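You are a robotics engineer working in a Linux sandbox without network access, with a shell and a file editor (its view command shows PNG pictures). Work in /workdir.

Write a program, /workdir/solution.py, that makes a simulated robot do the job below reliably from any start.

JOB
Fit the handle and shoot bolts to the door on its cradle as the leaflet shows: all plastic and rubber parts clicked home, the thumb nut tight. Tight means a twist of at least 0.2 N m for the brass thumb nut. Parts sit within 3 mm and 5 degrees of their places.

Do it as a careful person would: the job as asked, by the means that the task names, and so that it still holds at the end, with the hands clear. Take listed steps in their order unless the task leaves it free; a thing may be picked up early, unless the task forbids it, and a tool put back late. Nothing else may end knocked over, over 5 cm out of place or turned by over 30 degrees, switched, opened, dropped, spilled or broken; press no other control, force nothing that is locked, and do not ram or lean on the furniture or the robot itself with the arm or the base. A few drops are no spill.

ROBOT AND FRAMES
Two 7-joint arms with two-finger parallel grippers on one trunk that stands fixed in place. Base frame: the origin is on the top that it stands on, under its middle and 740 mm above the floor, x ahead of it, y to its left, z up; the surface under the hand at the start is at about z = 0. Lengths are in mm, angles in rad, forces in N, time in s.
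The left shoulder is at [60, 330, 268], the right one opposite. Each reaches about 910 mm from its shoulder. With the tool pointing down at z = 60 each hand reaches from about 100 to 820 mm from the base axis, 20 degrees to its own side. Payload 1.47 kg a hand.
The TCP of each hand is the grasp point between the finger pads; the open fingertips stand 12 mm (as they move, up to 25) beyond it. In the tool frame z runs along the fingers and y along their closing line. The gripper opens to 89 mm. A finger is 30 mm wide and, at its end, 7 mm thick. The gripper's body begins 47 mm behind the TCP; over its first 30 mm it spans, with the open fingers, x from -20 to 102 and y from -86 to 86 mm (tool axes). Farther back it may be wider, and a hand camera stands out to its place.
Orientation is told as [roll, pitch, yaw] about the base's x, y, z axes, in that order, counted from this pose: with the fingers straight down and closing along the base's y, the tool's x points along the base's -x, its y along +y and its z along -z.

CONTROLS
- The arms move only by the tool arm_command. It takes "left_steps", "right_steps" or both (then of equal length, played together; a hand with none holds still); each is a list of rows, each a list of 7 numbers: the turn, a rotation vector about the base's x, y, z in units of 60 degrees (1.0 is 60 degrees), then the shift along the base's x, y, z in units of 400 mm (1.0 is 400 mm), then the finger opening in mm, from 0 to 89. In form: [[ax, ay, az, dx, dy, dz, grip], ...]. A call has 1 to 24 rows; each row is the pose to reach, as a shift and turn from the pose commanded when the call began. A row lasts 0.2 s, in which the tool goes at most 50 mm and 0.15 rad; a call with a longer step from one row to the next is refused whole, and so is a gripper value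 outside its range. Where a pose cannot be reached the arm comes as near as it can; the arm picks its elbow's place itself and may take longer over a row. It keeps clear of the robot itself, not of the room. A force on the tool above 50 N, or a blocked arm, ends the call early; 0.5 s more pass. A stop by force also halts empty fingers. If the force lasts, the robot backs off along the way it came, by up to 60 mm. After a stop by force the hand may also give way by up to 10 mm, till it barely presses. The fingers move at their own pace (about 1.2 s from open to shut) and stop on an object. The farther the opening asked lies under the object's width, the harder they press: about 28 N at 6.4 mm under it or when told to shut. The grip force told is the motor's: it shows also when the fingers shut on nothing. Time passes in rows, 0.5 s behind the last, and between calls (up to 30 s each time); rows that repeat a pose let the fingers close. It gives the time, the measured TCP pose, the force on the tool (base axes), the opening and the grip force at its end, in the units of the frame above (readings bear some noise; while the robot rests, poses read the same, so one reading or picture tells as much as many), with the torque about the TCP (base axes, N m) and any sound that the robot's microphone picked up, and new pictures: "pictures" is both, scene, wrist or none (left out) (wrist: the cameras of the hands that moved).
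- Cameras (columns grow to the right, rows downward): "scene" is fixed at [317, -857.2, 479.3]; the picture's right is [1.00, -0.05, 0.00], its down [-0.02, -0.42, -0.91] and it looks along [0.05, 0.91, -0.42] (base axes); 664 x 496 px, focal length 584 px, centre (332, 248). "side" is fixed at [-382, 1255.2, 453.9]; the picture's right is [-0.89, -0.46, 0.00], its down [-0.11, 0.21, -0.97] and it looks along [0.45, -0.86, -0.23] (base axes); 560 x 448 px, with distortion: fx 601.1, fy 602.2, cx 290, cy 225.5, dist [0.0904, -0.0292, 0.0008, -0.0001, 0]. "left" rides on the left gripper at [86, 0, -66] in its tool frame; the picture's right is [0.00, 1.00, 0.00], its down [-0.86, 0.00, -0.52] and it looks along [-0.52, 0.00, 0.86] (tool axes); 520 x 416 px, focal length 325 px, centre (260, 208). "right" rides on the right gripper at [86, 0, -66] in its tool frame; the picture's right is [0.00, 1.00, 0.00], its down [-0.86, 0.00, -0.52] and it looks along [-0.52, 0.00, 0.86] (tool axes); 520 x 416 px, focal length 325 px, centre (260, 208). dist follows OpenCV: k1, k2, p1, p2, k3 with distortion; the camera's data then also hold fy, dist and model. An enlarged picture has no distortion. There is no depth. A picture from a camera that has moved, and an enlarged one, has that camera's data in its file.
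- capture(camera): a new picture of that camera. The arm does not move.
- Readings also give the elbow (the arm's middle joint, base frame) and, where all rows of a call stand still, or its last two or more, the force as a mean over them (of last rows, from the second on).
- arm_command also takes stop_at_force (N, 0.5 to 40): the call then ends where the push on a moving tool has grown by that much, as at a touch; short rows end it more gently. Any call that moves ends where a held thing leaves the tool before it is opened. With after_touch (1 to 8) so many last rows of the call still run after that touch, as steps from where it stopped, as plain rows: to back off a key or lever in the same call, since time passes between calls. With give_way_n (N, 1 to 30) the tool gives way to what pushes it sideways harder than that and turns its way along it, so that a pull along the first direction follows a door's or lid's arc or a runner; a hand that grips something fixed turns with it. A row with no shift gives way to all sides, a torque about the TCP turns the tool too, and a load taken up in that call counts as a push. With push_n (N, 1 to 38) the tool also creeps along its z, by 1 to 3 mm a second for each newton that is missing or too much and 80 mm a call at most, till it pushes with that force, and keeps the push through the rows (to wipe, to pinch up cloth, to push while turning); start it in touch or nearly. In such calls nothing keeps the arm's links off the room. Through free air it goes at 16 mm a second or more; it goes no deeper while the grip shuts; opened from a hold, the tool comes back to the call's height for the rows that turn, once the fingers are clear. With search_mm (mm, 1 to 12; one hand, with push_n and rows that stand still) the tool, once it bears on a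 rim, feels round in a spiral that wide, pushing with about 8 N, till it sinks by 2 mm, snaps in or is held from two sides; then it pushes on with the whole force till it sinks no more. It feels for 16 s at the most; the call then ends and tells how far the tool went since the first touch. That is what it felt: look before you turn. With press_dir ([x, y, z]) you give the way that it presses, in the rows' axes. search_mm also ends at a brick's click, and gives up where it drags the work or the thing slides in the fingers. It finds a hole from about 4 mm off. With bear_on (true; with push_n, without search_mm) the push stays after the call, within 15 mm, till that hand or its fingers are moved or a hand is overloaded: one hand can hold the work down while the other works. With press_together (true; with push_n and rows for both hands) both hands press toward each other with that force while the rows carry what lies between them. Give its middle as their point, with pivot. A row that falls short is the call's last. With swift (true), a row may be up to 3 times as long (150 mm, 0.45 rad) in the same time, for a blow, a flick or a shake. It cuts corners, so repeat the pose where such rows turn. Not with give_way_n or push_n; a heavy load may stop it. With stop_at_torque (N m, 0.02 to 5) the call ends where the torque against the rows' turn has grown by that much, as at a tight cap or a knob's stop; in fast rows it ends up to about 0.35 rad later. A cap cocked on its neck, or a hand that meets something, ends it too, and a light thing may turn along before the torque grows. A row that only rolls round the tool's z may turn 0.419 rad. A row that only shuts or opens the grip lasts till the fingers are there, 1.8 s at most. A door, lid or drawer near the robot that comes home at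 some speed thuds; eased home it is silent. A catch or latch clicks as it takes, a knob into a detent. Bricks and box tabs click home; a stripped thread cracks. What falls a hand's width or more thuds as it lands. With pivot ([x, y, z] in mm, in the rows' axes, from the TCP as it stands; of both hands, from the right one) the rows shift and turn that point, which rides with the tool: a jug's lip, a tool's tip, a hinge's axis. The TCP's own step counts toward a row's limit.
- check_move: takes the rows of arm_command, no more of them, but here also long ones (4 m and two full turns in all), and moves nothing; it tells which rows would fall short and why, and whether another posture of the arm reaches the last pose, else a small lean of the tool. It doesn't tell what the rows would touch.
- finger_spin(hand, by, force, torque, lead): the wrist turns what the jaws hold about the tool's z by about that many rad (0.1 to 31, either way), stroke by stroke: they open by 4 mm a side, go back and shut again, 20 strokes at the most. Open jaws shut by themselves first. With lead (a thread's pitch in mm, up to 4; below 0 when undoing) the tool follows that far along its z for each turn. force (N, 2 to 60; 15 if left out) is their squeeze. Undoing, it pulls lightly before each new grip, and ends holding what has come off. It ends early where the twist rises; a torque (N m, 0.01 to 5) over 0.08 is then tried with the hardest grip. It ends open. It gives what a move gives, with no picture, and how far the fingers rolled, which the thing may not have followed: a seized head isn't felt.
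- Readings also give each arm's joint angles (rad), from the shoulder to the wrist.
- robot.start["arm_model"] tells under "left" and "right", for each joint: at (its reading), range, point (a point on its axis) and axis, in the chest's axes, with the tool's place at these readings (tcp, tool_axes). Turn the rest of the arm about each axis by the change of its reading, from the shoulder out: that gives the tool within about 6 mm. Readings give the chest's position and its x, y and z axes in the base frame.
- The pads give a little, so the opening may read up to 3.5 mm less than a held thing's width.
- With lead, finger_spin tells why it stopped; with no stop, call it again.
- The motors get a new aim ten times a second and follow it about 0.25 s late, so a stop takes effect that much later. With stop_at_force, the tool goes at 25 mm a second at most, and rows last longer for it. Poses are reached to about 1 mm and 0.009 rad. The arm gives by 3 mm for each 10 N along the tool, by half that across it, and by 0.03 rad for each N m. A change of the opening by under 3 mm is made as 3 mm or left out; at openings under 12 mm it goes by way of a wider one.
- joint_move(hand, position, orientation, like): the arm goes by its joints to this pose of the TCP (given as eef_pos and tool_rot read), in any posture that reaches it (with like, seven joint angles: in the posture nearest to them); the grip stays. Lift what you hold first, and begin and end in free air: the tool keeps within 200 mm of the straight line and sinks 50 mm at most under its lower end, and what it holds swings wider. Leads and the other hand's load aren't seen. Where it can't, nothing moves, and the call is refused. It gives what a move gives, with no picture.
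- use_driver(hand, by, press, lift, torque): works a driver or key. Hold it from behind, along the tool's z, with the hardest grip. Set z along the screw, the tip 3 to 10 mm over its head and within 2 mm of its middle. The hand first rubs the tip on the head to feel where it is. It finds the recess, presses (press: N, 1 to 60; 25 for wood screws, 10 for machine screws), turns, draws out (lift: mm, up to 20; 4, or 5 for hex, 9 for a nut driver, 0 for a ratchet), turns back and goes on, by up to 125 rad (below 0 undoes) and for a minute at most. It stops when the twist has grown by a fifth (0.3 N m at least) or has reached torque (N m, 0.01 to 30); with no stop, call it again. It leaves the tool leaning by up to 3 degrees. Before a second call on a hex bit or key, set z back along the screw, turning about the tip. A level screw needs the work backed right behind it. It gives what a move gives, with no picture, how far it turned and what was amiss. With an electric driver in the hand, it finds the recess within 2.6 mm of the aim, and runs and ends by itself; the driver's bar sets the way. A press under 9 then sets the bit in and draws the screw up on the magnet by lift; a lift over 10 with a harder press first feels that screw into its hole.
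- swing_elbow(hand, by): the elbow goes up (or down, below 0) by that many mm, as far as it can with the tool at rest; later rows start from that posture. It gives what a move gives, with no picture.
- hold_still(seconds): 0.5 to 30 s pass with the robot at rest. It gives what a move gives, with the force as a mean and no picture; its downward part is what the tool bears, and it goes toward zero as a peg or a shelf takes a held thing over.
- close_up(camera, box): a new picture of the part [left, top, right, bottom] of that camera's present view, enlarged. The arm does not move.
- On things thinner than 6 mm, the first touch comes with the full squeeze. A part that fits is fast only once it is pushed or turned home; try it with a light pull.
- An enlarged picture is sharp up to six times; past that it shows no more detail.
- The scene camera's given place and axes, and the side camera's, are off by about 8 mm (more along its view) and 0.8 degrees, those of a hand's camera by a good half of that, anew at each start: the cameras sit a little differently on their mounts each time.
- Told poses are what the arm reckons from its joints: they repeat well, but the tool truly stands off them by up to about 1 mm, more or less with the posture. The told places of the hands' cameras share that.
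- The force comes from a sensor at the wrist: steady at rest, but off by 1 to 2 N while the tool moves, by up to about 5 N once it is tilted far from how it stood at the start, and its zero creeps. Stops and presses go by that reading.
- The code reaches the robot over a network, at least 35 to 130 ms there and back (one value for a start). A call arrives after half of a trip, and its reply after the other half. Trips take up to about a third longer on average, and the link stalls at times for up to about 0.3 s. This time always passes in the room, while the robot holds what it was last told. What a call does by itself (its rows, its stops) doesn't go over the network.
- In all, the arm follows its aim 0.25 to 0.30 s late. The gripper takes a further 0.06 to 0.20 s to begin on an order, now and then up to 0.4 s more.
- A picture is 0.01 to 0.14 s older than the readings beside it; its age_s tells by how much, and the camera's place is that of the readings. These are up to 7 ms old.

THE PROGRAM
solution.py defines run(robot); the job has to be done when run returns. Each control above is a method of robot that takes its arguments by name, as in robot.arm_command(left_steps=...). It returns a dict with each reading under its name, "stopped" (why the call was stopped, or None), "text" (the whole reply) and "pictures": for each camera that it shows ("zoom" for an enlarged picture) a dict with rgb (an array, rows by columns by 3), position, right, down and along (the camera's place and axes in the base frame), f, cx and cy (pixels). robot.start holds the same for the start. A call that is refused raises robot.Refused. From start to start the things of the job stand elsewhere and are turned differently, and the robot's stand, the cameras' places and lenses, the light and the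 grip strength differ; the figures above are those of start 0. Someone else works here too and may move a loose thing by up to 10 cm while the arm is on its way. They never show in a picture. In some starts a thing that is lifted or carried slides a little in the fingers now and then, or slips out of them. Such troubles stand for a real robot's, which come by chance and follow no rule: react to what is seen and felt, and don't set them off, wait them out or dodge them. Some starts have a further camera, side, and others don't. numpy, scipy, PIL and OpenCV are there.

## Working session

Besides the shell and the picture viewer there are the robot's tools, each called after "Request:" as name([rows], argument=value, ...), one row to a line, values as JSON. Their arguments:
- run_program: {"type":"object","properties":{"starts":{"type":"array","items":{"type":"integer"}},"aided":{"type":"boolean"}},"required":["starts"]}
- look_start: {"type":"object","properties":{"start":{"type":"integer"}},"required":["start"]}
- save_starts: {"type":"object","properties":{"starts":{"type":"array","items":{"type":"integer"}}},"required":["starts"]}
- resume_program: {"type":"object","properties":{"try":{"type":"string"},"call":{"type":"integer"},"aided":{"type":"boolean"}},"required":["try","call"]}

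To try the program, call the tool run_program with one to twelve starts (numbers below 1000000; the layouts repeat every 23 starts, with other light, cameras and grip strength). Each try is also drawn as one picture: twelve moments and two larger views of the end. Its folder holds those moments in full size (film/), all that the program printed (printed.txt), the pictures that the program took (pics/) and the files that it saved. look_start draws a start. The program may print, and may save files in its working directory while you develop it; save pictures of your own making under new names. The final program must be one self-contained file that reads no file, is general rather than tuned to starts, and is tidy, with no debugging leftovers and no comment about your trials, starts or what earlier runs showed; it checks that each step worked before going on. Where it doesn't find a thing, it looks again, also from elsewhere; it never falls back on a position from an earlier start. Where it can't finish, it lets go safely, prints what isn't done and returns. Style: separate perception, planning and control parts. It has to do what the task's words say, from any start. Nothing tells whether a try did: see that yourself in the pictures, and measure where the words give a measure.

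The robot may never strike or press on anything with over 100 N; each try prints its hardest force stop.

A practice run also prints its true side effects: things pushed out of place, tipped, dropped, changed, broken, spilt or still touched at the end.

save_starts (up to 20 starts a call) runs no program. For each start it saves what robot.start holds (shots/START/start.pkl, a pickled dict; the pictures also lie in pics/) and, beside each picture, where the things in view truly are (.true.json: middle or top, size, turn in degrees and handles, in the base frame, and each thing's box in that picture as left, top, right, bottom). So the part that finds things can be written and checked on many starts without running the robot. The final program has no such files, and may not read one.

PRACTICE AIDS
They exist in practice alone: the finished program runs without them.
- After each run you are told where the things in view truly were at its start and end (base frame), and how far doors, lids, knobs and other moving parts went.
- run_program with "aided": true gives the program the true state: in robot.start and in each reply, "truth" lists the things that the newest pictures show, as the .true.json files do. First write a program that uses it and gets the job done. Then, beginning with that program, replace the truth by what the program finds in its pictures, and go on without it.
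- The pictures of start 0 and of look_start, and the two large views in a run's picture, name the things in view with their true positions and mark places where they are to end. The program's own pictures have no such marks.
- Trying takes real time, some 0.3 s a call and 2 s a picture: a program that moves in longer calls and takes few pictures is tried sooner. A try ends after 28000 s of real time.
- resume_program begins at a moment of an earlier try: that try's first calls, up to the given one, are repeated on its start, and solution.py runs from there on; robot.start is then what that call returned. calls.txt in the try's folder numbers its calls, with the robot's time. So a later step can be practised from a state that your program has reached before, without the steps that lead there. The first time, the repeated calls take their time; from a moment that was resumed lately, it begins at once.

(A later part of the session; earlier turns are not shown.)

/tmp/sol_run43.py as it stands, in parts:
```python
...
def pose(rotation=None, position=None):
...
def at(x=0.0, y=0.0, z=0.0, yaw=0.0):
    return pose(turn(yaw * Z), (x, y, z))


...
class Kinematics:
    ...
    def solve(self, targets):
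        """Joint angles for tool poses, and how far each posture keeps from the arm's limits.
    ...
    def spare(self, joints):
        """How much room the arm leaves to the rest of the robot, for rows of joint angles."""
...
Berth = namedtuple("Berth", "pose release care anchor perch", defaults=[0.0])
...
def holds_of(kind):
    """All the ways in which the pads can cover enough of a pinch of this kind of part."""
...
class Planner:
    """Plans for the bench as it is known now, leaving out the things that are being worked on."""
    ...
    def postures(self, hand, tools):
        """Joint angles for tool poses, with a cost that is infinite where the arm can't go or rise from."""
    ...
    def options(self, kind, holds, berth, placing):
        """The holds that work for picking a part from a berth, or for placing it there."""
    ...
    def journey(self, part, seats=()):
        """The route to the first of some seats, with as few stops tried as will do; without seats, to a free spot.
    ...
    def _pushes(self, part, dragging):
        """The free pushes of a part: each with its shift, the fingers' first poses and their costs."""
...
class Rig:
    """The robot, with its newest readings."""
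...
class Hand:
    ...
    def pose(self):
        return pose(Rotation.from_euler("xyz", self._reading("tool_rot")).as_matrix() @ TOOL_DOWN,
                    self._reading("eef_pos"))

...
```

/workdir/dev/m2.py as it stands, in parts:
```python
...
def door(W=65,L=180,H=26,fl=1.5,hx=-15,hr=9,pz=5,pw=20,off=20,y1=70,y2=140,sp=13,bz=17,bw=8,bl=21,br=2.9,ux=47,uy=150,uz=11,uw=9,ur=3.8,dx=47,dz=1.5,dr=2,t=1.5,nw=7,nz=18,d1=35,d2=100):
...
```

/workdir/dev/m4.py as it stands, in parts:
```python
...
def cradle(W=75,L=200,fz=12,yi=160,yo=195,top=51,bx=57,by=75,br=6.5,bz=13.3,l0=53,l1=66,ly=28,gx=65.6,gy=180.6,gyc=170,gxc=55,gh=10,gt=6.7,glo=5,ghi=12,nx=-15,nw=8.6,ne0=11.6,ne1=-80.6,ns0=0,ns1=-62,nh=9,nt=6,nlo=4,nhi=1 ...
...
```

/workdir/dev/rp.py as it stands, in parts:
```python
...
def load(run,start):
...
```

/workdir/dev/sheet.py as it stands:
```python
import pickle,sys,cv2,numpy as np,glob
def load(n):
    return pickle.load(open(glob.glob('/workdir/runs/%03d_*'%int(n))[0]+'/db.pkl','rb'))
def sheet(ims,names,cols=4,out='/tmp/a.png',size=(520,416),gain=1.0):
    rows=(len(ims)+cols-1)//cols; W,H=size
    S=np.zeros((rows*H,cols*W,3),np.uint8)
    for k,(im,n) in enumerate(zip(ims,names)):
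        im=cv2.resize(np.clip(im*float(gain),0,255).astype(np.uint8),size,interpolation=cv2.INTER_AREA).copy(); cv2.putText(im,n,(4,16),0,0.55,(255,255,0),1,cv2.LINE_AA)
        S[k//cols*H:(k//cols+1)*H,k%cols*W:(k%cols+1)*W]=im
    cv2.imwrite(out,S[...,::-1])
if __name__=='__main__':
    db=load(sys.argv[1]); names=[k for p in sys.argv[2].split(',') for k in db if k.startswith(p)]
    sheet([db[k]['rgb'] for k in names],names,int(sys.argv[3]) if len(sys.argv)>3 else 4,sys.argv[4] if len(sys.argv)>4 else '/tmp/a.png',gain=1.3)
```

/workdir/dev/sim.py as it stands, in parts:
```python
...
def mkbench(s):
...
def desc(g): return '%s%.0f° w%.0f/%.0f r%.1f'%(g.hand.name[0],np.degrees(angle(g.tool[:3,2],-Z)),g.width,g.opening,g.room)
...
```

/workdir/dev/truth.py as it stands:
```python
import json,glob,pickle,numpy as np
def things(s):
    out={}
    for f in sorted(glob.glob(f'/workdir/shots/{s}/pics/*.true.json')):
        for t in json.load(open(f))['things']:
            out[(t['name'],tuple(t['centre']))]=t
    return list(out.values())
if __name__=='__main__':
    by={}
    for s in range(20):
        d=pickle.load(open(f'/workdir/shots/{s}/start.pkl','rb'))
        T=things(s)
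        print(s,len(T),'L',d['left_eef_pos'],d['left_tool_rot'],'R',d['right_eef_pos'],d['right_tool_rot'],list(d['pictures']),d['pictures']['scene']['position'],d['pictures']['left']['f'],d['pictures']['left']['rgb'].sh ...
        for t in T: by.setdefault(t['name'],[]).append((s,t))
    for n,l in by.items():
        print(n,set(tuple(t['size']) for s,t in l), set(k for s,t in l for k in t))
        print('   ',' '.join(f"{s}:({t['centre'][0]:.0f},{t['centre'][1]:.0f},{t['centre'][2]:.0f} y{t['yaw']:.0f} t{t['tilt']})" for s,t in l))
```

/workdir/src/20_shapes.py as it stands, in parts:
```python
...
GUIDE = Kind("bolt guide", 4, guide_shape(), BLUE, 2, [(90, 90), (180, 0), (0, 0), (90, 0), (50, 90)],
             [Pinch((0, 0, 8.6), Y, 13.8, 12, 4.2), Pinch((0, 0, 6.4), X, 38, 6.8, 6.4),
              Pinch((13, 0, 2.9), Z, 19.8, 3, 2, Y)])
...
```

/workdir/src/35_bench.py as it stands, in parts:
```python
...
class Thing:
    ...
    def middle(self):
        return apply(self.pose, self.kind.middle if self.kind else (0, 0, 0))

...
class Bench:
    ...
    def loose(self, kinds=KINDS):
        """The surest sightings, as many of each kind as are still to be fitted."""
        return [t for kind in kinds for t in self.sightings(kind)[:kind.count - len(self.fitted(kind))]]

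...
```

```bash
cd /workdir && cat dev/sim2.py; cat dev/sim.py
```

```text
"""planner on the parts near a column only"""
from sim import *
for s in map(int,sys.argv[1:]):
  b,R=mkbench(s); rig=Rig(R); print('START',s,flush=True)
  for k in(HANDLE,BUSH,CRANK,BOLT,CLIP,GUIDE,WASHER,NUT,BUFFER):
    if k is BUSH: b.door.pose=b.cradle.pose@at(z=52)
    S=[Berth(T,rel,10,b.door) for T,rel in seats(b,k)]
    for i,p in enumerate(b.loose([k])):
        if np.hypot(p.middle[0]-60,abs(p.middle[1])-330)<140: move(b,rig,p,S[i:],0)
        p.pose=S[i].pose; p.loose=False
"""planner on the true layouts"""
import time
from lib import *
from truth import things
NAMES={'handle':HANDLE,'crank':CRANK,'shoot bolt':BOLT,'washer':WASHER,'bush':BUSH,'clip':CLIP,'buffer':BUFFER,'guide':GUIDE,'nut':NUT}
def true_pose(t):
    k=next(v for n,v in NAMES.items() if n in t['name']); yaw,tilt=np.radians([t['yaw'],t['tilt']])
    if 5<t['tilt']<175: R=turn((yaw+PI/2)*Z)@turn(tilt*X)
    else: R=turn((yaw+(0 if k in(HANDLE,BOLT) else PI/2))*Z)@turn(tilt*X)
    T=pose(R,np.array(t['centre'])-R@k.middle)
    low=apply(T,k.shape.solids.corners)[:,2].min(); g=min((0,12,14,17,21.5),key=lambda z:abs(z-low))
    return k,shifted(T,(g-low)*Z) if abs(g-low)<1.6 else T
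LEAF=[-62,-45,13,3,5,0,3,10,4,20,0,5,0,65,-3,30,0,39,29,16]
def mkbench(s):
    T=things(s); b=Bench(); g=lambda n:[t for t in T if n in t['name']]
    d=g('panel')[0]; w=g('washer')[0]['centre']; cy=round((w[1]+255-25)/50)*50+25
    b.door=b.add(DOOR,at(d['centre'][0]-4,d['centre'][1],0,np.radians(d['yaw']+90))); b.cradle=b.add(CRADLE,at(274.5,cy))
    b.board=b.add(BOARD,at(w[0]-90,w[1]-54)); bs=g('shoot bolt'); m=np.mean([t['centre'] for t in bs],axis=0)
    b.add(RACK,at(m[0],m[1],0,np.radians(bs[0]['yaw'])))
    b.foreign=robot_room()+next_bench_room().placed(at(y=cy))+LEAFLET.solids.placed(at(549,cy+LEAF[s]))+other_kit_room().placed(at(314,cy+550))+LEAFLET.solids.placed(at(530,cy+800))
    for t in T:
        if 'panel' not in t['name']: k,P=true_pose(t); b.add(k.shape,P,k,1.0)
    class R: start=pickle.load(open('/workdir/shots/%d/start.pkl'%s,'rb'))
    return b,R
def seats(b,k):
    D=b.cradle.pose@at(z=52)
    return {HANDLE:[(D@at(-15,0,-40,-PI/2),2.5)],BUSH:[(D@at(-15,0,6),2.5)],CRANK:[(D@at(-15,0,14),.5)],BOLT:[(D@at(-15-20*s,0,18.2,s*PI/2),4) for s in(1,-1)],CLIP:[(D@at(-15+20*s,0,22),2.5) for s in(1,-1)],
     GUIDE:[(D@at(x,y,18.2),2.5) for x,y in GUIDE_BOSSES],WASHER:[(D@at(-15,0,30),3)],NUT:[(D@at(-15,0,33),6.5)],BUFFER:[(D@at(x,y,12),2.5) for x,y in BUFFER_BOSSES]}[k]
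def desc(g): return '%s%.0f° w%.0f/%.0f r%.1f'%(g.hand.name[0],np.degrees(angle(g.tool[:3,2],-Z)),g.width,g.opening,g.room)
def teleport(rig,hand,T):
    rig.readings=dict(rig.readings); n=hand.name
    rig.readings[n+'_eef_pos']=T[:3,3]; rig.readings[n+'_tool_rot']=Rotation.from_matrix(T[:3,:3]@TOOL_DOWN).as_euler('xyz'); rig.readings[n+'_joint angles']=hand.kinematics.solve(T)[0][0]; rig.readings[n+'_finger_gap']=30.
def ways(rig,P,a,z):
    teleport(rig,a.hand,P.parking(a.hand)); out=''
    for g in (a,z):
        T=shifted(g.tool,55*Z); out+='' if P.way(g.hand,T) else ' NOWAY'; teleport(rig,g.hand,T)
    return out
def move(b,rig,p,goals,limit):
    k=p.kind; lines=[]; worst=0
    for hop in range(6):
        t=time.time(); P=Planner(b,rig.hands,[p]); c,a,z=P.journey(p,goals)
        if a is None:
            t=time.time(); sh=P.shove(p); print('  NO PLAN',k.name,p.middle.round(),np.degrees(angle(p.pose[:3,2],Z)).round(),'shove',sh and (sh[0].name,sh[1][:3,3].round(),round(np.degrees(angle(sh[1][:3,2],-Z))),sh[2].round(),'DRAG'*sh[3]),'%.1fs'%(time.time()-t))
            if not sh: return False
            p.pose=shifted(p.pose,sh[2]); continue
        hold=inverse(a.part)@a.tool; w=ways(rig,P,a,z); done=not goals or z.berth is goals[0]; worst=max(worst,c+100*bool(w))
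        lines.append('%s c%.1f %s>%s %s tip%s%s'%(p.middle.round().astype(int).tolist(),c,desc(a),desc(z),'goal' if done else '',apply(hold,fingertip(a.width)*Z).round(1).tolist(),w)); p.pose=z.berth.pose
        if done: break
    if worst>limit: print('  ',k.name,' | '.join(lines))
    return True
if __name__=='__main__':
 limit=float(sys.argv[1])
 for s in map(int,sys.argv[2:]):
  b,R=mkbench(s); rig=Rig(R); print('START',s)
  for p in b.loose():
    if np.all(np.abs(apply(inverse(b.cradle.pose),p.middle)[:2])<(76,196)): move(b,rig,p,[],limit/2)
  for k in(HANDLE,BUSH,CRANK,BOLT,CLIP,GUIDE,WASHER,NUT,BUFFER):
    if k is BUSH:
        g=Planner(b,rig.hands,[b.door]).door_grips([b.door.pose,b.cradle.pose@at(z=52),b.door.pose])
        if g is None or limit<1: print('   door',g and [(x[:3,3].round().tolist(),round(np.degrees(angle(x[:3,2],-Z)))) for x in g.values()])
        b.door.pose=b.cradle.pose@at(z=52)
    S=[Berth(T,rel,10,b.door) for T,rel in seats(b,k)]
    ps=b.loose([k])
    if k is BOLT: ps.sort(key=lambda p:-p.middle[1])
    for i,p in enumerate(ps):
        move(b,rig,p,S[i:],limit*(1 if k in(GUIDE,BUFFER) else .4))
        p.pose=S[i].pose; p.loose=False
```

Request:
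save_starts(starts=[20,21,22])

```text
shots/20: start.pkl, pics/000_scene.true.json, pics/000_right.true.json, pics/000_left.true.json, pics/000_side.true.json
shots/21: start.pkl, pics/000_scene.true.json, pics/000_right.true.json, pics/000_left.true.json, pics/000_side.true.json
shots/22: start.pkl, pics/000_scene.true.json, pics/000_right.true.json, pics/000_left.true.json, pics/000_side.true.json
```

```bash
cd /workdir && cat dev/truth.py; cat dev/exp_body.py; cat dev/ed.py; ls runs/042_start6; cat dev/e51.py
```

```text
import json,glob,pickle,numpy as np
def things(s):
    out={}
    for f in sorted(glob.glob(f'/workdir/shots/{s}/pics/*.true.json')):
        for t in json.load(open(f))['things']:
            out[(t['name'],tuple(t['centre']))]=t
    return list(out.values())
if __name__=='__main__':
    by={}
    for s in range(20):
        d=pickle.load(open(f'/workdir/shots/{s}/start.pkl','rb'))
        T=things(s)
        print(s,len(T),'L',d['left_eef_pos'],d['left_tool_rot'],'R',d['right_eef_pos'],d['right_tool_rot'],list(d['pictures']),d['pictures']['scene']['position'],d['pictures']['left']['f'],d['pictures']['left']['rgb'].shape, d['chest position'])
        for t in T: by.setdefault(t['name'],[]).append((s,t))
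    for n,l in by.items():
        print(n,set(tuple(t['size']) for s,t in l), set(k for s,t in l for k in t))
        print('   ',' '.join(f"{s}:({t['centre'][0]:.0f},{t['centre'][1]:.0f},{t['centre'][2]:.0f} y{t['yaw']:.0f} t{t['tilt']})" for s,t in l))
VERBOSE=False
def run(robot):
    import pickle
    f=Fitter(robot); rng=np.random.default_rng(1); out=[]
    left,right=f.hands
    f.rig.hands[1].jaws(0); left.jaws(0)
    f.bench.foreign=robot_room()
    f.park(right); 
    for hand,other,own in ((left,right,True),(right,left,False)):
      for base_yaw in (0,PI/2,PI,-PI/2):
        c=left.kinematics.shoulder*(1,1,0)
        f.go(hand,tool_down((380,330 if own else 100,260),base_yaw))
        for k in range(230 if own else 120):
            yaw=base_yaw+rng.uniform(-PI/4,PI/4); a=rng.uniform(0,2*PI); lean=rng.uniform(0,1.05)
            R=turn(lean*np.array([np.cos(a),np.sin(a),0]))@turn(yaw*Z)@TOOL_DOWN
            z=rng.choice([28,28,40,85,85,130]); b=0 if own else rng.uniform(-1.7,-0.4); d=np.array([np.cos(b),np.sin(b),0])
            A=pose(R,c+330*d+z*Z); B=pose(R,c+60*d+z*Z)
            try: r=robot.check_move(**{hand.name+'_steps':hand.rows([A,B])})
            except robot.Refused as e: r={'text':'REFUSED %s'%e}
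            out.append((hand.name,A,B,r['text']))
            if k<3: print({a:b for a,b in r.items() if a!='pictures'})
    pickle.dump(out,open('body.pkl','wb'))
def sub(f,a,b):
    import glob
    f=glob.glob('/workdir/src/%s*'%f)[0] if f[0].isdigit() else '/workdir/'+f
    s=open(f).read(); assert s.count(a)==1,(f,a[:80],s.count(a)); open(f,'w').write(s.replace(a,b))
def between(f,a,b,new):
    import glob
    f=glob.glob('/workdir/src/%s*'%f)[0]
    s=open(f).read(); assert s.count(a)==1,(f,a,s.count(a)); i=s.index(a); j=s.index(b,i) if b else len(s); open(f,'w').write(s[:i]+new+s[j:])
body.pkl
calls.txt
film
film.png
log.pkl
out.txt
pics
printed.txt
solution.py
from ed import *
sub('40','''        column, chest = ((x, y, 0), 200 * Z, 60), ((-10, -260, 200), 520 * Y, 42)
        pairs = [*itertools.product(limbs, posts), (limbs[-1], column), (limbs[3], chest)]
''','''        column, chest = ((x, y, 0), 195 * Z, 60), ((-10, -260, 200), 520 * Y, 42)
        gripper = [(tools[:, :3, 3] + depth * tools[:, :3, 2], radius) for depth, radius in ((5, 49), (-56, 69))]
        pairs = [*itertools.product(limbs, posts), *itertools.product([*gripper, limbs[4], limbs[-1]], [column]),
                 (limbs[3], chest)]
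''')
sub('40','((93, 0, -83), 30))]','((90, 0, -85), 35))]')
```

```bash
cd /workdir/dev && sed -i 's/^LEAF=\[\(.*\)\]/LEAF=[\1,30,0,20]/; s/b.cradle=b.add(CRADLE,at(274.5,cy))/b.cradle=b.add(CRADLE,at(w[0]-135.5 if s==20 else 274.5,cy))/; s/at(549,cy+LEAF\[s\])/at(549-50*(s==20),cy+LEAF[s])/; s/at(314,cy+550)/at(314-50*(s==20),cy+550)/' sim.py && python - <<'EOF'
from truth import things
for s in (20,21,22):
    T=things(s); print(s,len(T))
    for t in T: print('  ',t['name'],t['centre'],t['yaw'],t['tilt'],t['size'])
EOF
(timeout 550 python sim.py 0 20 > /tmp/s20.txt 2>&1 &) ; timeout 550 python sim.py 0 21 > /tmp/s21.txt 2>&1; sleep 20; cat /tmp/s20.txt /tmp/s21.txt | cut -c1-330
```

```text
20 16
   door handle [555.0, 456.0, 43.0] 71.0 0 [97.0, 34.0, 86.0]
   loft door panel [399.0, 107.0, 13.0] -90.0 0 [360.0, 138.0, 26.0]
   bolt crank [279.0, 448.0, 8.0] -89.0 0 [26.0, 54.0, 16.0]
   shoot bolt [271.0, 373.0, 19.0] -1.0 0 [203.0, 12.0, 4.0]
   shoot bolt [270.0, 327.0, 19.0] -1.0 0 [203.0, 12.0, 4.0]
   spindle washer [360.0, -186.0, 23.0] -90.0 0 [22.0, 22.0, 3.0]
   spindle bush [187.0, -401.0, 7.0] -153.0 0 [26.0, 26.0, 13.0]
   push-on clip [18.0, -204.0, 6.0] -174.0 0 [14.0, 14.0, 12.0]
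   door buffer [519.0, -253.0, 8.0] -161.0 90 [16.0, 16.0, 24.0]
   push-on clip [61.0, -190.0, 6.0] -91.0 0 [14.0, 14.0, 12.0]
   door buffer [258.0, -341.0, 12.0] -109.0 180 [16.0, 16.0, 24.0]
   bolt guide [374.0, -111.0, 7.0] -110.0 90 [14.0, 38.0, 20.0]
   bolt guide [587.0, -194.0, 7.0] -36.0 90 [14.0, 38.0, 20.0]
   bolt guide [467.0, -212.0, 7.0] 77.0 90 [14.0, 38.0, 20.0]
   bolt guide [96.0, 98.0, 7.0] -28.0 90 [14.0, 38.0, 20.0]
   brass thumb nut [110.0, -127.0, 7.0] 77.0 0 [25.0, 25.0, 13.0]
21 16
   door handle [600.0, 68.0, 43.0] 168.0 0 [97.0, 34.0, 86.0]
   loft door panel [445.0, -172.0, 13.0] -91.0 0 [360.0, 138.0, 26.0]
   bolt crank [144.0, 9.0, 8.0] -178.0 0 [26.0, 54.0, 16.0]
   shoot bolt [325.0, 111.0, 19.0] -6.0 0 [203.0, 12.0, 4.0]
   shoot bolt [320.0, 65.0, 19.0] -6.0 0 [203.0, 12.0, 4.0]
   spindle washer [410.0, -436.0, 23.0] -90.0 0 [22.0, 22.0, 3.0]
   spindle bush [250.0, -636.0, 7.0] 139.0 0 [26.0, 26.0, 13.0]
   push-on clip [158.0, -411.0, 6.0] 127.0 0 [14.0, 14.0, 12.0]
   door buffer [150.0, -575.0, 8.0] 138.0 90 [16.0, 16.0, 24.0]
   push-on clip [480.0, -392.0, 6.0] -174.0 0 [14.0, 14.0, 12.0]
   door buffer [199.0, -637.0, 8.0] 0.0 90 [16.0, 16.0, 24.0]
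   bolt guide [505.0, -519.0, 7.0] -6.0 90 [14.0, 38.0, 20.0]
   bolt guide [169.0, -310.0, 7.0] -26.0 90 [14.0, 38.0, 20.0]
   bolt guide [497.0, -454.0, 7.0] 90.0 90 [14.0, 38.0, 20.0]
   bolt guide [105.0, -519.0, 7.0] -22.0 90 [14.0, 38.0, 20.0]
   brass thumb nut [365.0, -644.0, 7.0] 154.0 0 [25.0, 25.0, 13.0]
22 16
   door handle [584.0, 332.0, 43.0] 97.0 0 [97.0, 34.0, 86.0]
   loft door panel [435.0, 48.0, 13.0] -90.0 0 [360.0, 138.0, 26.0]
   bolt crank [318.0, 400.0, 8.0] -61.0 0 [26.0, 54.0, 16.0]
   shoot bolt [292.0, 326.0, 19.0] 1.0 0 [203.0, 12.0, 4.0]
   shoot bolt [293.0, 280.0, 19.0] 1.0 0 [203.0, 12.0, 4.0]
   spindle washer [410.0, -236.0, 23.0] -90.0 0 [22.0, 22.0, 3.0]
   spindle bush [515.0, -309.0, 7.0] -55.0 0 [26.0, 26.0, 13.0]
   push-on clip [216.0, 0.0, 18.0] -82.0 0 [14.0, 14.0, 12.0]
   door buffer [280.0, -422.0, 8.0] 109.0 90 [16.0, 16.0, 24.0]
   push-on clip [434.0, -177.0, 6.0] 123.0 0 [14.0, 14.0, 12.0]
   door buffer [212.0, -442.0, 8.0] 10.0 90 [16.0, 16.0, 24.0]
   bolt guide [512.0, -378.0, 7.0] 127.0 90 [14.0, 38.0, 20.0]
   bolt guide [168.0, -426.0, 7.0] -9.0 90 [14.0, 38.0, 20.0]
   bolt guide [153.0, -96.0, 7.0] -107.0 90 [14.0, 38.0, 20.0]
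   bolt guide [501.0, -243.0, 7.0] -92.0 90 [14.0, 38.0, 20.0]
   brass thumb nut [276.0, -227.0, 21.0] -155.0 0 [25.0, 25.0, 13.0]
START 20
   handle [555, 456, 43] c0.8 l0° w8/24 r53.0>l0° w8/17 r46.1 goal tip[0.0, 0.0, 53.0]
   door [([4.0, 179.0, 32.0], 10), ([0.0, -179.0, 30.0], 0)]
   bush [187, -401, 6] c4.9 r25° w26/42 r4.1>r25° w26/35 r1.6 goal tip[0.0, -10.8, 4.6]
   crank [279, 448, 8] c1.3 l0° w46/62 r5.7>l0° w46/55 r18.2 goal tip[0.0, 0.0, 5.7]
   shoot bolt [271, 373, 19] c13.0 l10° w12/28 r7.7>l10° w12/21 r1.7  tip[55.6, 0.0, 3.8] | [230, -20, 72] c3.8 l0° w12/28 r0.9>l0° w12/21 r4.9 goal tip[62.0, 0.0, 0.9]
   shoot bolt [270, 327, 19] c9.3 l20° w12/28 r5.5>l20° w12/21 r0.9 goal tip[51.9, -0.2, 0.7]
   clip [18, -204, 6] c10.2 r35° w14/30 r1.7>r35° w14/23 r3.9 goal tip[-0.0, 11.6, 9.4]
   clip [61, -190, 6] c7.4 r25° w14/30 r1.9>r25° w14/23 r4.4 goal tip[0.0, 12.1, 7.4]
   bolt guide [374, -111, 7] c15.9 r0° w20/36 r3.0>r0° w20/29 r4.0  tip[13.0, -4.0, 2.9] | [400, -64, 7] c11.7 r65° w38/54 r2.0>r25° w38/47 r2.9  tip[-0.0, 8.2, 0.4] | [230, 5, 73] c1.4 l0° w14/30 r1.8>l0° w14/23 r4.3 goal tip[0.0, 0.0, 5.6]
   bolt guide [587, -194, 7] c17.7 r0° w20/36 r3.0>r0° w20/29 r4.0  tip[13.0, 4.0, 2.9] | [400, -64, 7] c13.5 r65° w38/54 r2.0>r25° w38/47 r2.9  tip[-0.0, 8.2, 0.4] | [230, 5, 73] c3.0 l10° w14/30 r1.7>l10° w14/23 r4.2 goal tip[0.3, 0.0, 6.6]
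   bolt guide [467, -212, 7] c16.0 l45° w38/54 r6.4>l45° w38/47 r3.4 goal tip[-0.0, 9.2, -1.4]
   bolt guide [96, 98, 7] c14.9 r10° w20/36 r1.5>r10° w20/29 r2.5  tip[17.6, 3.2, 2.9] | [400, 92, 7] c6.9 l65° w38/54 r2.0>l25° w38/47 r2.9 goal tip[-0.0, 8.2, 0.4]
   washer [360, -186, 23] c0.3 r0° w22/38 r4.7>r0° w22/31 r9.6 goal tip[0.0, 0.0, -2.5]
   thumb nut [110, -127, 6] c2.2 l10° w25/41 r2.2>l10° w25/34 r23.1 goal tip[0.0, 8.7, 4.5]
   buffer [519, -253, 8] c13.4 l55° w16/32 r1.7>l35° w16/25 r1.2  tip[-0.0, 5.5, 4.9] | [240, -240, 19] c2.3 r10° w16/32 r1.7>r10° w16/25 r4.7 goal tip[-0.0, -2.7, 3.9]
   buffer [258, -341, 12] c19.6 r45° w16/32 r2.5>r45° w16/25 r1.2  tip[-0.0, 2.8, 4.7] | [388, -64, 8] c9.0 l65° w16/32 r4.2>l25° w16/21 r5.0 goal tip[-0.0, 9.6, -0.3]
START 21
   handle [600, 68, 43] c5.0 l10° w8/24 r54.0>l10° w8/17 r48.9 goal tip[0.0, -9.5, 56.3]
   door [([0.0, 179.0, 30.0], 0), ([4.0, -179.0, 32.0], 10)]
   bush [250, -636, 6] c1.2 r0° w26/42 r4.0>r0° w26/35 r1.5 goal tip[0.0, -2.0, -1.0]
   crank [144, 9, 8] c2.0 r0° w46/62 r5.7>r0° w46/55 r18.2 goal tip[0.0, 0.0, 5.7]
   shoot bolt [325, 111, 19] c1.0 l0° w12/28 r7.9>l0° w12/21 r1.9 goal tip[62.0, 0.0, -2.1]
   shoot bolt [320, 65, 19] c4.1 r8° w12/28 r7.6>r8° w12/21 r1.8 goal tip[62.0, -0.3, -0.1]
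   clip [158, -411, 6] c7.7 r25° w14/30 r1.9>r25° w14/23 r1.9 goal tip[0.0, -12.1, 7.4]
   clip [480, -392, 6] c2.0 r0° w14/30 r2.0>r0° w14/23 r4.5 goal tip[0.0, -8.0, 2.0]
   bolt guide [505, -519, 7] c13.4 r25° w38/54 r1.6>r65° w38/47 r1.6  tip[0.0, -0.1, 10.9] | [290, -436, 17] c1.9 r10° w14/30 r2.1>r10° w14/23 r2.4 goal tip[-1.3, 0.0, 4.3]
  NO PLAN bolt guide [ 169. -310.    7.] 90.0 shove None 8.7s
   bolt guide [497, -454, 7] c10.3 r55° w38/54 r3.0>r35° w38/47 r2.3 goal tip[-0.0, 7.6, -0.2]
   bolt guide [105, -519, 7] c10.6 r55° w38/54 r3.0>r35° w38/47 r2.3 goal tip[0.0, 7.6, -0.2]
   washer [410, -436, 23] c0.3 r0° w22/38 r4.7>r0° w22/31 r9.6 goal tip[0.0, 0.0, -2.5]
   thumb nut [365, -644, 6] c0.6 r0° w25/41 r2.0>r0° w25/34 r20.6 goal tip[0.0, 0.0, 2.0]
   buffer [150, -575, 8] c14.9 r10° w16/32 r1.7>r10° w16/25 r2.7  tip[-0.0, -3.9, 8.2] | [304, -664, 8] c10.3 r65° w16/32 r1.4>r25° w16/25 r1.7  tip[0.0, 6.8, 3.2] | [290, -490, 19] c1.3 r0° w16/32 r1.5>r0° w16/25 r4.0 goal tip[0.0, -2.0, 1.5]
   buffer [199, -637, 8] c7.5 r65° w16/32 r2.0>r25° w16/25 r2.1 goal tip[-0.0, 7.4, -0.4]
```

```bash
cd /workdir/dev && cat > t32.py <<'EOF'
from sim import *
b,R=mkbench(21); rig=Rig(R)
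p=[q for q in b.loose([GUIDE]) if q.middle[0]<180 and q.middle[1]>-330][0]
print(p.pose.round(2))
def rep():
    P=Planner(b,rig.hands,[p]); t=time.time()
    o=P.options(GUIDE,holds_of(GUIDE),Berth(p.pose,0,0,None),False); print('picks',len(o.keys),o.costs.min(initial=99))
    c,a,z=P.journey(p); print('aside',c,a and desc(a),z and z.part[:3,3],time.time()-t)
    for dr in (False,True):
        n=0
        for shift,tools,costs in P._pushes(p,dr):
            out=[]
            for h in rig.hands:
                j,room=h.kinematics.solve(tools); sp=h.kinematics.spare(j); j2,room2=h.kinematics.solve(pose(position=shift)@tools); sp2=h.kinematics.spare(j2)
                ok=(room>0.04)&(room2>0.04)
                out.append('%s ok%d spare %.0f  fin%d'%(h.name,ok.sum(),np.minimum(sp,sp2)[ok].max(initial=-99),np.isfinite(sum(P.postures(h,pose(position=e)@tools)[1] for e in(0,shift))).sum()))
            print(dr,shift.round(),len(tools),'lean<=%.0f'%np.degrees(np.arccos(-tools[:,2,2]).max()),out)
rep()
print('DOOR ON'); b.door.pose=b.cradle.pose@at(z=52); rep()
EOF
python t32.py | awk 'NR<8 || /DOOR/ {f=(f||/DOOR/); print; next} f'
```

```text
[[   0.44   -0.      0.9   166.39]
 [   0.9     0.     -0.44 -308.73]
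 [   0.      1.      0.      7.  ]
 [   0.      0.      0.      1.  ]]
picks 32 6.412661088944105
aside 8.45058140020902 r25° w20/27 r2.1 [ 112.  -109.1    8. ] 1.8985469341278076
False [17. 10.  0.] 14 lean<=53 ['left ok13 spare -11  fin0', 'right ok14 spare -20  fin0']
DOOR ON
picks 0 99.0
aside inf None None 0.16809630393981934
False [14. 14.  0.] 2 lean<=42 ['left ok0 spare -99  fin0', 'right ok2 spare -19  fin0']
False [ 5. 19.  0.] 4 lean<=42 ['left ok0 spare -99  fin0', 'right ok0 spare -99  fin0']
False [10. 39.  0.] 1 lean<=42 ['left ok0 spare -99  fin0', 'right ok0 spare -99  fin0']
False [ 0. 20.  0.] 13 lean<=42 ['left ok4 spare -30  fin0', 'right ok1 spare -13  fin0']
False [ 0. 40.  0.] 4 lean<=20 ['left ok4 spare -30  fin0', 'right ok0 spare -99  fin0']
False [ 0. 60.  0.] 4 lean<=20 ['left ok4 spare -30  fin0', 'right ok0 spare -99  fin0']
False [ 0. 90.  0.] 4 lean<=20 ['left ok4 spare -30  fin0', 'right ok0 spare -99  fin0']
False [  0. 130.   0.] 4 lean<=20 ['left ok2 spare -75  fin0', 'right ok0 spare -99  fin0']
False [-5. 19.  0.] 3 lean<=46 ['left ok0 spare -99  fin0', 'right ok3 spare -11  fin0']
False [ -5. -19.   0.] 3 lean<=32 ['left ok2 spare -20  fin0', 'right ok0 spare -99  fin0']
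False [ -0. -20.   0.] 43 lean<=53 ['left ok28 spare 5  fin0', 'right ok36 spare -1  fin0']
False [ -0. -40.   0.] 11 lean<=42 ['left ok6 spare -21  fin0', 'right ok1 spare -12  fin0']
False [ -0. -60.   0.] 5 lean<=42 ['left ok4 spare -28  fin0', 'right ok0 spare -99  fin0']
False [  5. -19.   0.] 12 lean<=42 ['left ok11 spare -1  fin0', 'right ok1 spare -5  fin0']
False [ 10. -39.   0.] 5 lean<=42 ['left ok4 spare -6  fin0', 'right ok0 spare -99  fin0']
False [ 10. -17.   0.] 4 lean<=40 ['left ok4 spare -6  fin0', 'right ok0 spare -99  fin0']
False [ 14. -14.   0.] 3 lean<=46 ['left ok0 spare -99  fin0', 'right ok3 spare -7  fin0']
False [ 17. -10.   0.] 9 lean<=53 ['left ok9 spare -9  fin0', 'right ok9 spare -14  fin0']
True [17. 10.  0.] 1 lean<=38 ['left ok0 spare -99  fin0', 'right ok0 spare -99  fin0']
True [10. 17.  0.] 1 lean<=46 ['left ok0 spare -99  fin0', 'right ok0 spare -99  fin0']
True [ 5. 19.  0.] 7 lean<=42 ['left ok5 spare -28  fin0', 'right ok0 spare -99  fin0']
True [10. 39.  0.] 3 lean<=13 ['left ok3 spare -37  fin0', 'right ok0 spare -99  fin0']
True [16. 58.  0.] 1 lean<=13 ['left ok1 spare -41  fin0', 'right ok0 spare -99  fin0']
True [ 0. 20.  0.] 26 lean<=53 ['left ok20 spare 6  fin0', 'right ok9 spare -5  fin0']
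True [ 0. 40.  0.] 25 lean<=53 ['left ok20 spare 6  fin0', 'right ok9 spare -5  fin0']
True [ 0. 60.  0.] 25 lean<=53 ['left ok20 spare 6  fin0', 'right ok9 spare -5  fin0']
True [ 0. 90.  0.] 23 lean<=46 ['left ok16 spare 6  fin0', 'right ok7 spare -5  fin0']
True [  0. 130.   0.] 23 lean<=46 ['left ok15 spare 6  fin0', 'right ok7 spare -5  fin0']
True [-5. 19.  0.] 23 lean<=42 ['left ok17 spare 2  fin0', 'right ok2 spare -10  fin0']
True [-10.  39.   0.] 19 lean<=42 ['left ok17 spare 2  fin0', 'right ok0 spare -99  fin0']
True [-16.  58.   0.] 19 lean<=42 ['left ok16 spare 2  fin0', 'right ok0 spare -99  fin0']
True [-23.  87.   0.] 17 lean<=42 ['left ok12 spare -6  fin0', 'right ok0 spare -99  fin0']
True [-34. 126.   0.] 12 lean<=42 ['left ok8 spare -24  fin0', 'right ok0 spare -99  fin0']
True [-10.  17.   0.] 5 lean<=42 ['left ok4 spare -15  fin0', 'right ok0 spare -99  fin0']
True [-20.  35.   0.] 4 lean<=42 ['left ok2 spare -29  fin0', 'right ok0 spare -99  fin0']
True [-30.  52.   0.] 3 lean<=42 ['left ok2 spare -27  fin0', 'right ok0 spare -99  fin0']
True [-45.  78.   0.] 3 lean<=42 ['left ok2 spare -27  fin0', 'right ok0 spare -99  fin0']
True [-65. 113.   0.] 2 lean<=20 ['left ok2 spare -27  fin0', 'right ok0 spare -99  fin0']
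True [-17.  10.   0.] 2 lean<=53 ['left ok2 spare -13  fin0', 'right ok2 spare -18  fin0']
True [-35.  20.   0.] 2 lean<=53 ['left ok2 spare -20  fin0', 'right ok2 spare -22  fin0']
True [-19.   5.   0.] 1 lean<=42 ['left ok0 spare -99  fin0', 'right ok1 spare -33  fin0']
True [-20.   0.   0.] 3 lean<=42 ['left ok0 spare -99  fin0', 'right ok1 spare -25  fin0']
True [-19.  -5.   0.] 1 lean<=38 ['left ok0 spare -99  fin0', 'right ok0 spare -99  fin0']
True [-10. -17.   0.] 2 lean<=46 ['left ok0 spare -99  fin0', 'right ok1 spare -28  fin0']
True [-20. -35.   0.] 2 lean<=46 ['left ok0 spare -99  fin0', 'right ok1 spare -27  fin0']
True [-30. -52.   0.] 2 lean<=46 ['left ok0 spare -99  fin0', 'right ok1 spare -27  fin0']
True [-45. -78.   0.] 2 lean<=46 ['left ok0 spare -99  fin0', 'right ok1 spare -27  fin0']
True [ -65. -113.    0.] 2 lean<=46 ['left ok0 spare -99  fin0', 'right ok1 spare -27  fin0']
True [ -5. -19.   0.] 14 lean<=42 ['left ok7 spare -41  fin0', 'right ok0 spare -99  fin0']
True [-10. -39.   0.] 12 lean<=42 ['left ok5 spare -52  fin0', 'right ok0 spare -99  fin0']
True [-16. -58.   0.] 12 lean<=42 ['left ok2 spare -61  fin0', 'right ok0 spare -99  fin0']
True [-23. -87.   0.] 12 lean<=42 ['left ok0 spare -99  fin0', 'right ok0 spare -99  fin0']
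True [ -0. -20.   0.] 20 lean<=42 ['left ok12 spare -22  fin0', 'right ok1 spare -12  fin0']
True [ -0. -40.   0.] 19 lean<=42 ['left ok12 spare -30  fin0', 'right ok1 spare -12  fin0']
True [ -0. -60.   0.] 18 lean<=42 ['left ok9 spare -41  fin0', 'right ok1 spare -12  fin0']
True [  5. -19.   0.] 15 lean<=42 ['left ok10 spare -18  fin0', 'right ok1 spare -12  fin0']
True [ 10. -39.   0.] 6 lean<=40 ['left ok4 spare -32  fin0', 'right ok0 spare -99  fin0']
True [ 16. -58.   0.] 2 lean<=24 ['left ok2 spare -39  fin0', 'right ok0 spare -99  fin0']
True [ 23. -87.   0.] 1 lean<=13 ['left ok0 spare -99  fin0', 'right ok0 spare -99  fin0']
True [ 10. -17.   0.] 3 lean<=24 ['left ok3 spare -27  fin0', 'right ok0 spare -99  fin0']
True [ 17. -10.   0.] 1 lean<=42 ['left ok0 spare -99  fin0', 'right ok0 spare -99  fin0']
```

```bash
cd /workdir/dev && cat > t33.py <<'EOF'
from lib import *
import re,collections
D=pickle.load(open('../runs/042_start6/body.pkl','rb'))
print(D[1000][3]); print(D[1001][3]); print(D[10][3])
print(collections.Counter(re.sub(r'[-\d.]+','#',d[3])[:170] for d in D if d[0]=='right').most_common(8))
EOF
python t33.py; ls *.py | tr '\n' ' '; grep -l body.pkl *.py
```

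```text
right hand would fall short: row 1, 2 (row 1: the arm would meet the robot's body; short by 19.0 mm and 0.052 rad; no clear posture reaches the last pose from here)
right hand would fall short: row 2 (row 2: the arm would meet the robot's body; short by 32.0 mm and 0.0 rad; no clear posture reaches the last pose from here)
left hand would fall short: row 2 (row 2: the arm would meet the robot's body; short by 49.0 mm and 0.0 rad; no clear posture reaches the last pose from here)
[('right hand would fall short: row # (row #: the arm would meet the other arm; short by # mm and # rad; no clear posture reaches the last pose from here)', 212), ("right hand would fall short: row # (row #: the arm would meet the robot's body; short by # mm and # rad; no clear posture reaches the last pose from here)", 173), ("right hand would fall short: row #, # (row #: the arm would meet the robot's body; short by # mm and # rad; no clear posture reaches the last pose from here)", 71), ('right hand would fall short: row #, # (row #: the arm is stretched; short by # mm and # rad; no clear posture reaches the last pose from here)', 9), ('right hand would fall short: row # (row #: the arm is stretched; short by # mm and # rad; no clear posture reaches the last pose from here)', 8), ('right hand would fall short: row #, # (row #: the arm would meet the other arm; short by # mm and # rad; no clear posture reaches the last pose from here)', 5), ('right hand would fall short: row #, # (row #: joint #, # at its end (# is at the shoulder); short by # mm and # rad; no clear posture reaches the last pose from here)', 1), ('right hand would fall short: row # (row #: joint # at its end (# is at the shoulder); short by # mm and # rad; no clear posture reaches the last pose from here)', 1)]
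body.py body2.py body3.py boltdump.py boltends.py build.py cases.py cat.py clipdump.py cm.py desc.py drops.py dump.py e1.py e2.py e3.py e30.py e31.py e32.py e35.py e36.py e37.py e38.py e39.py e40.py e41.py e42.py e43.py e44.py e45.py e46.py e47.py e48.py e49.py e50.py e51.py e52.py e53.py ease.py ed.py exp_body.py exp_door.py exp_drag.py exp_washer.py flip.py force.py inhand.py lib.py m1.py m2.py m3.py m4.py m5.py p1.py p2.py p3.py p4.py p5.py p6.py phys.py record.py refused.py resume.py rp.py s1.py sasdump.py sheet.py show.py sim.py sim2.py slides.py t1.py t10.py t11.py t12.py t2.py t3.py t30.py t31.py t32.py t33.py t4.py t5.py t6.py t7.py t8.py t9.py trace.py truth.py v.py why.py xlib.py body.py
exp_body.py
t33.py
```

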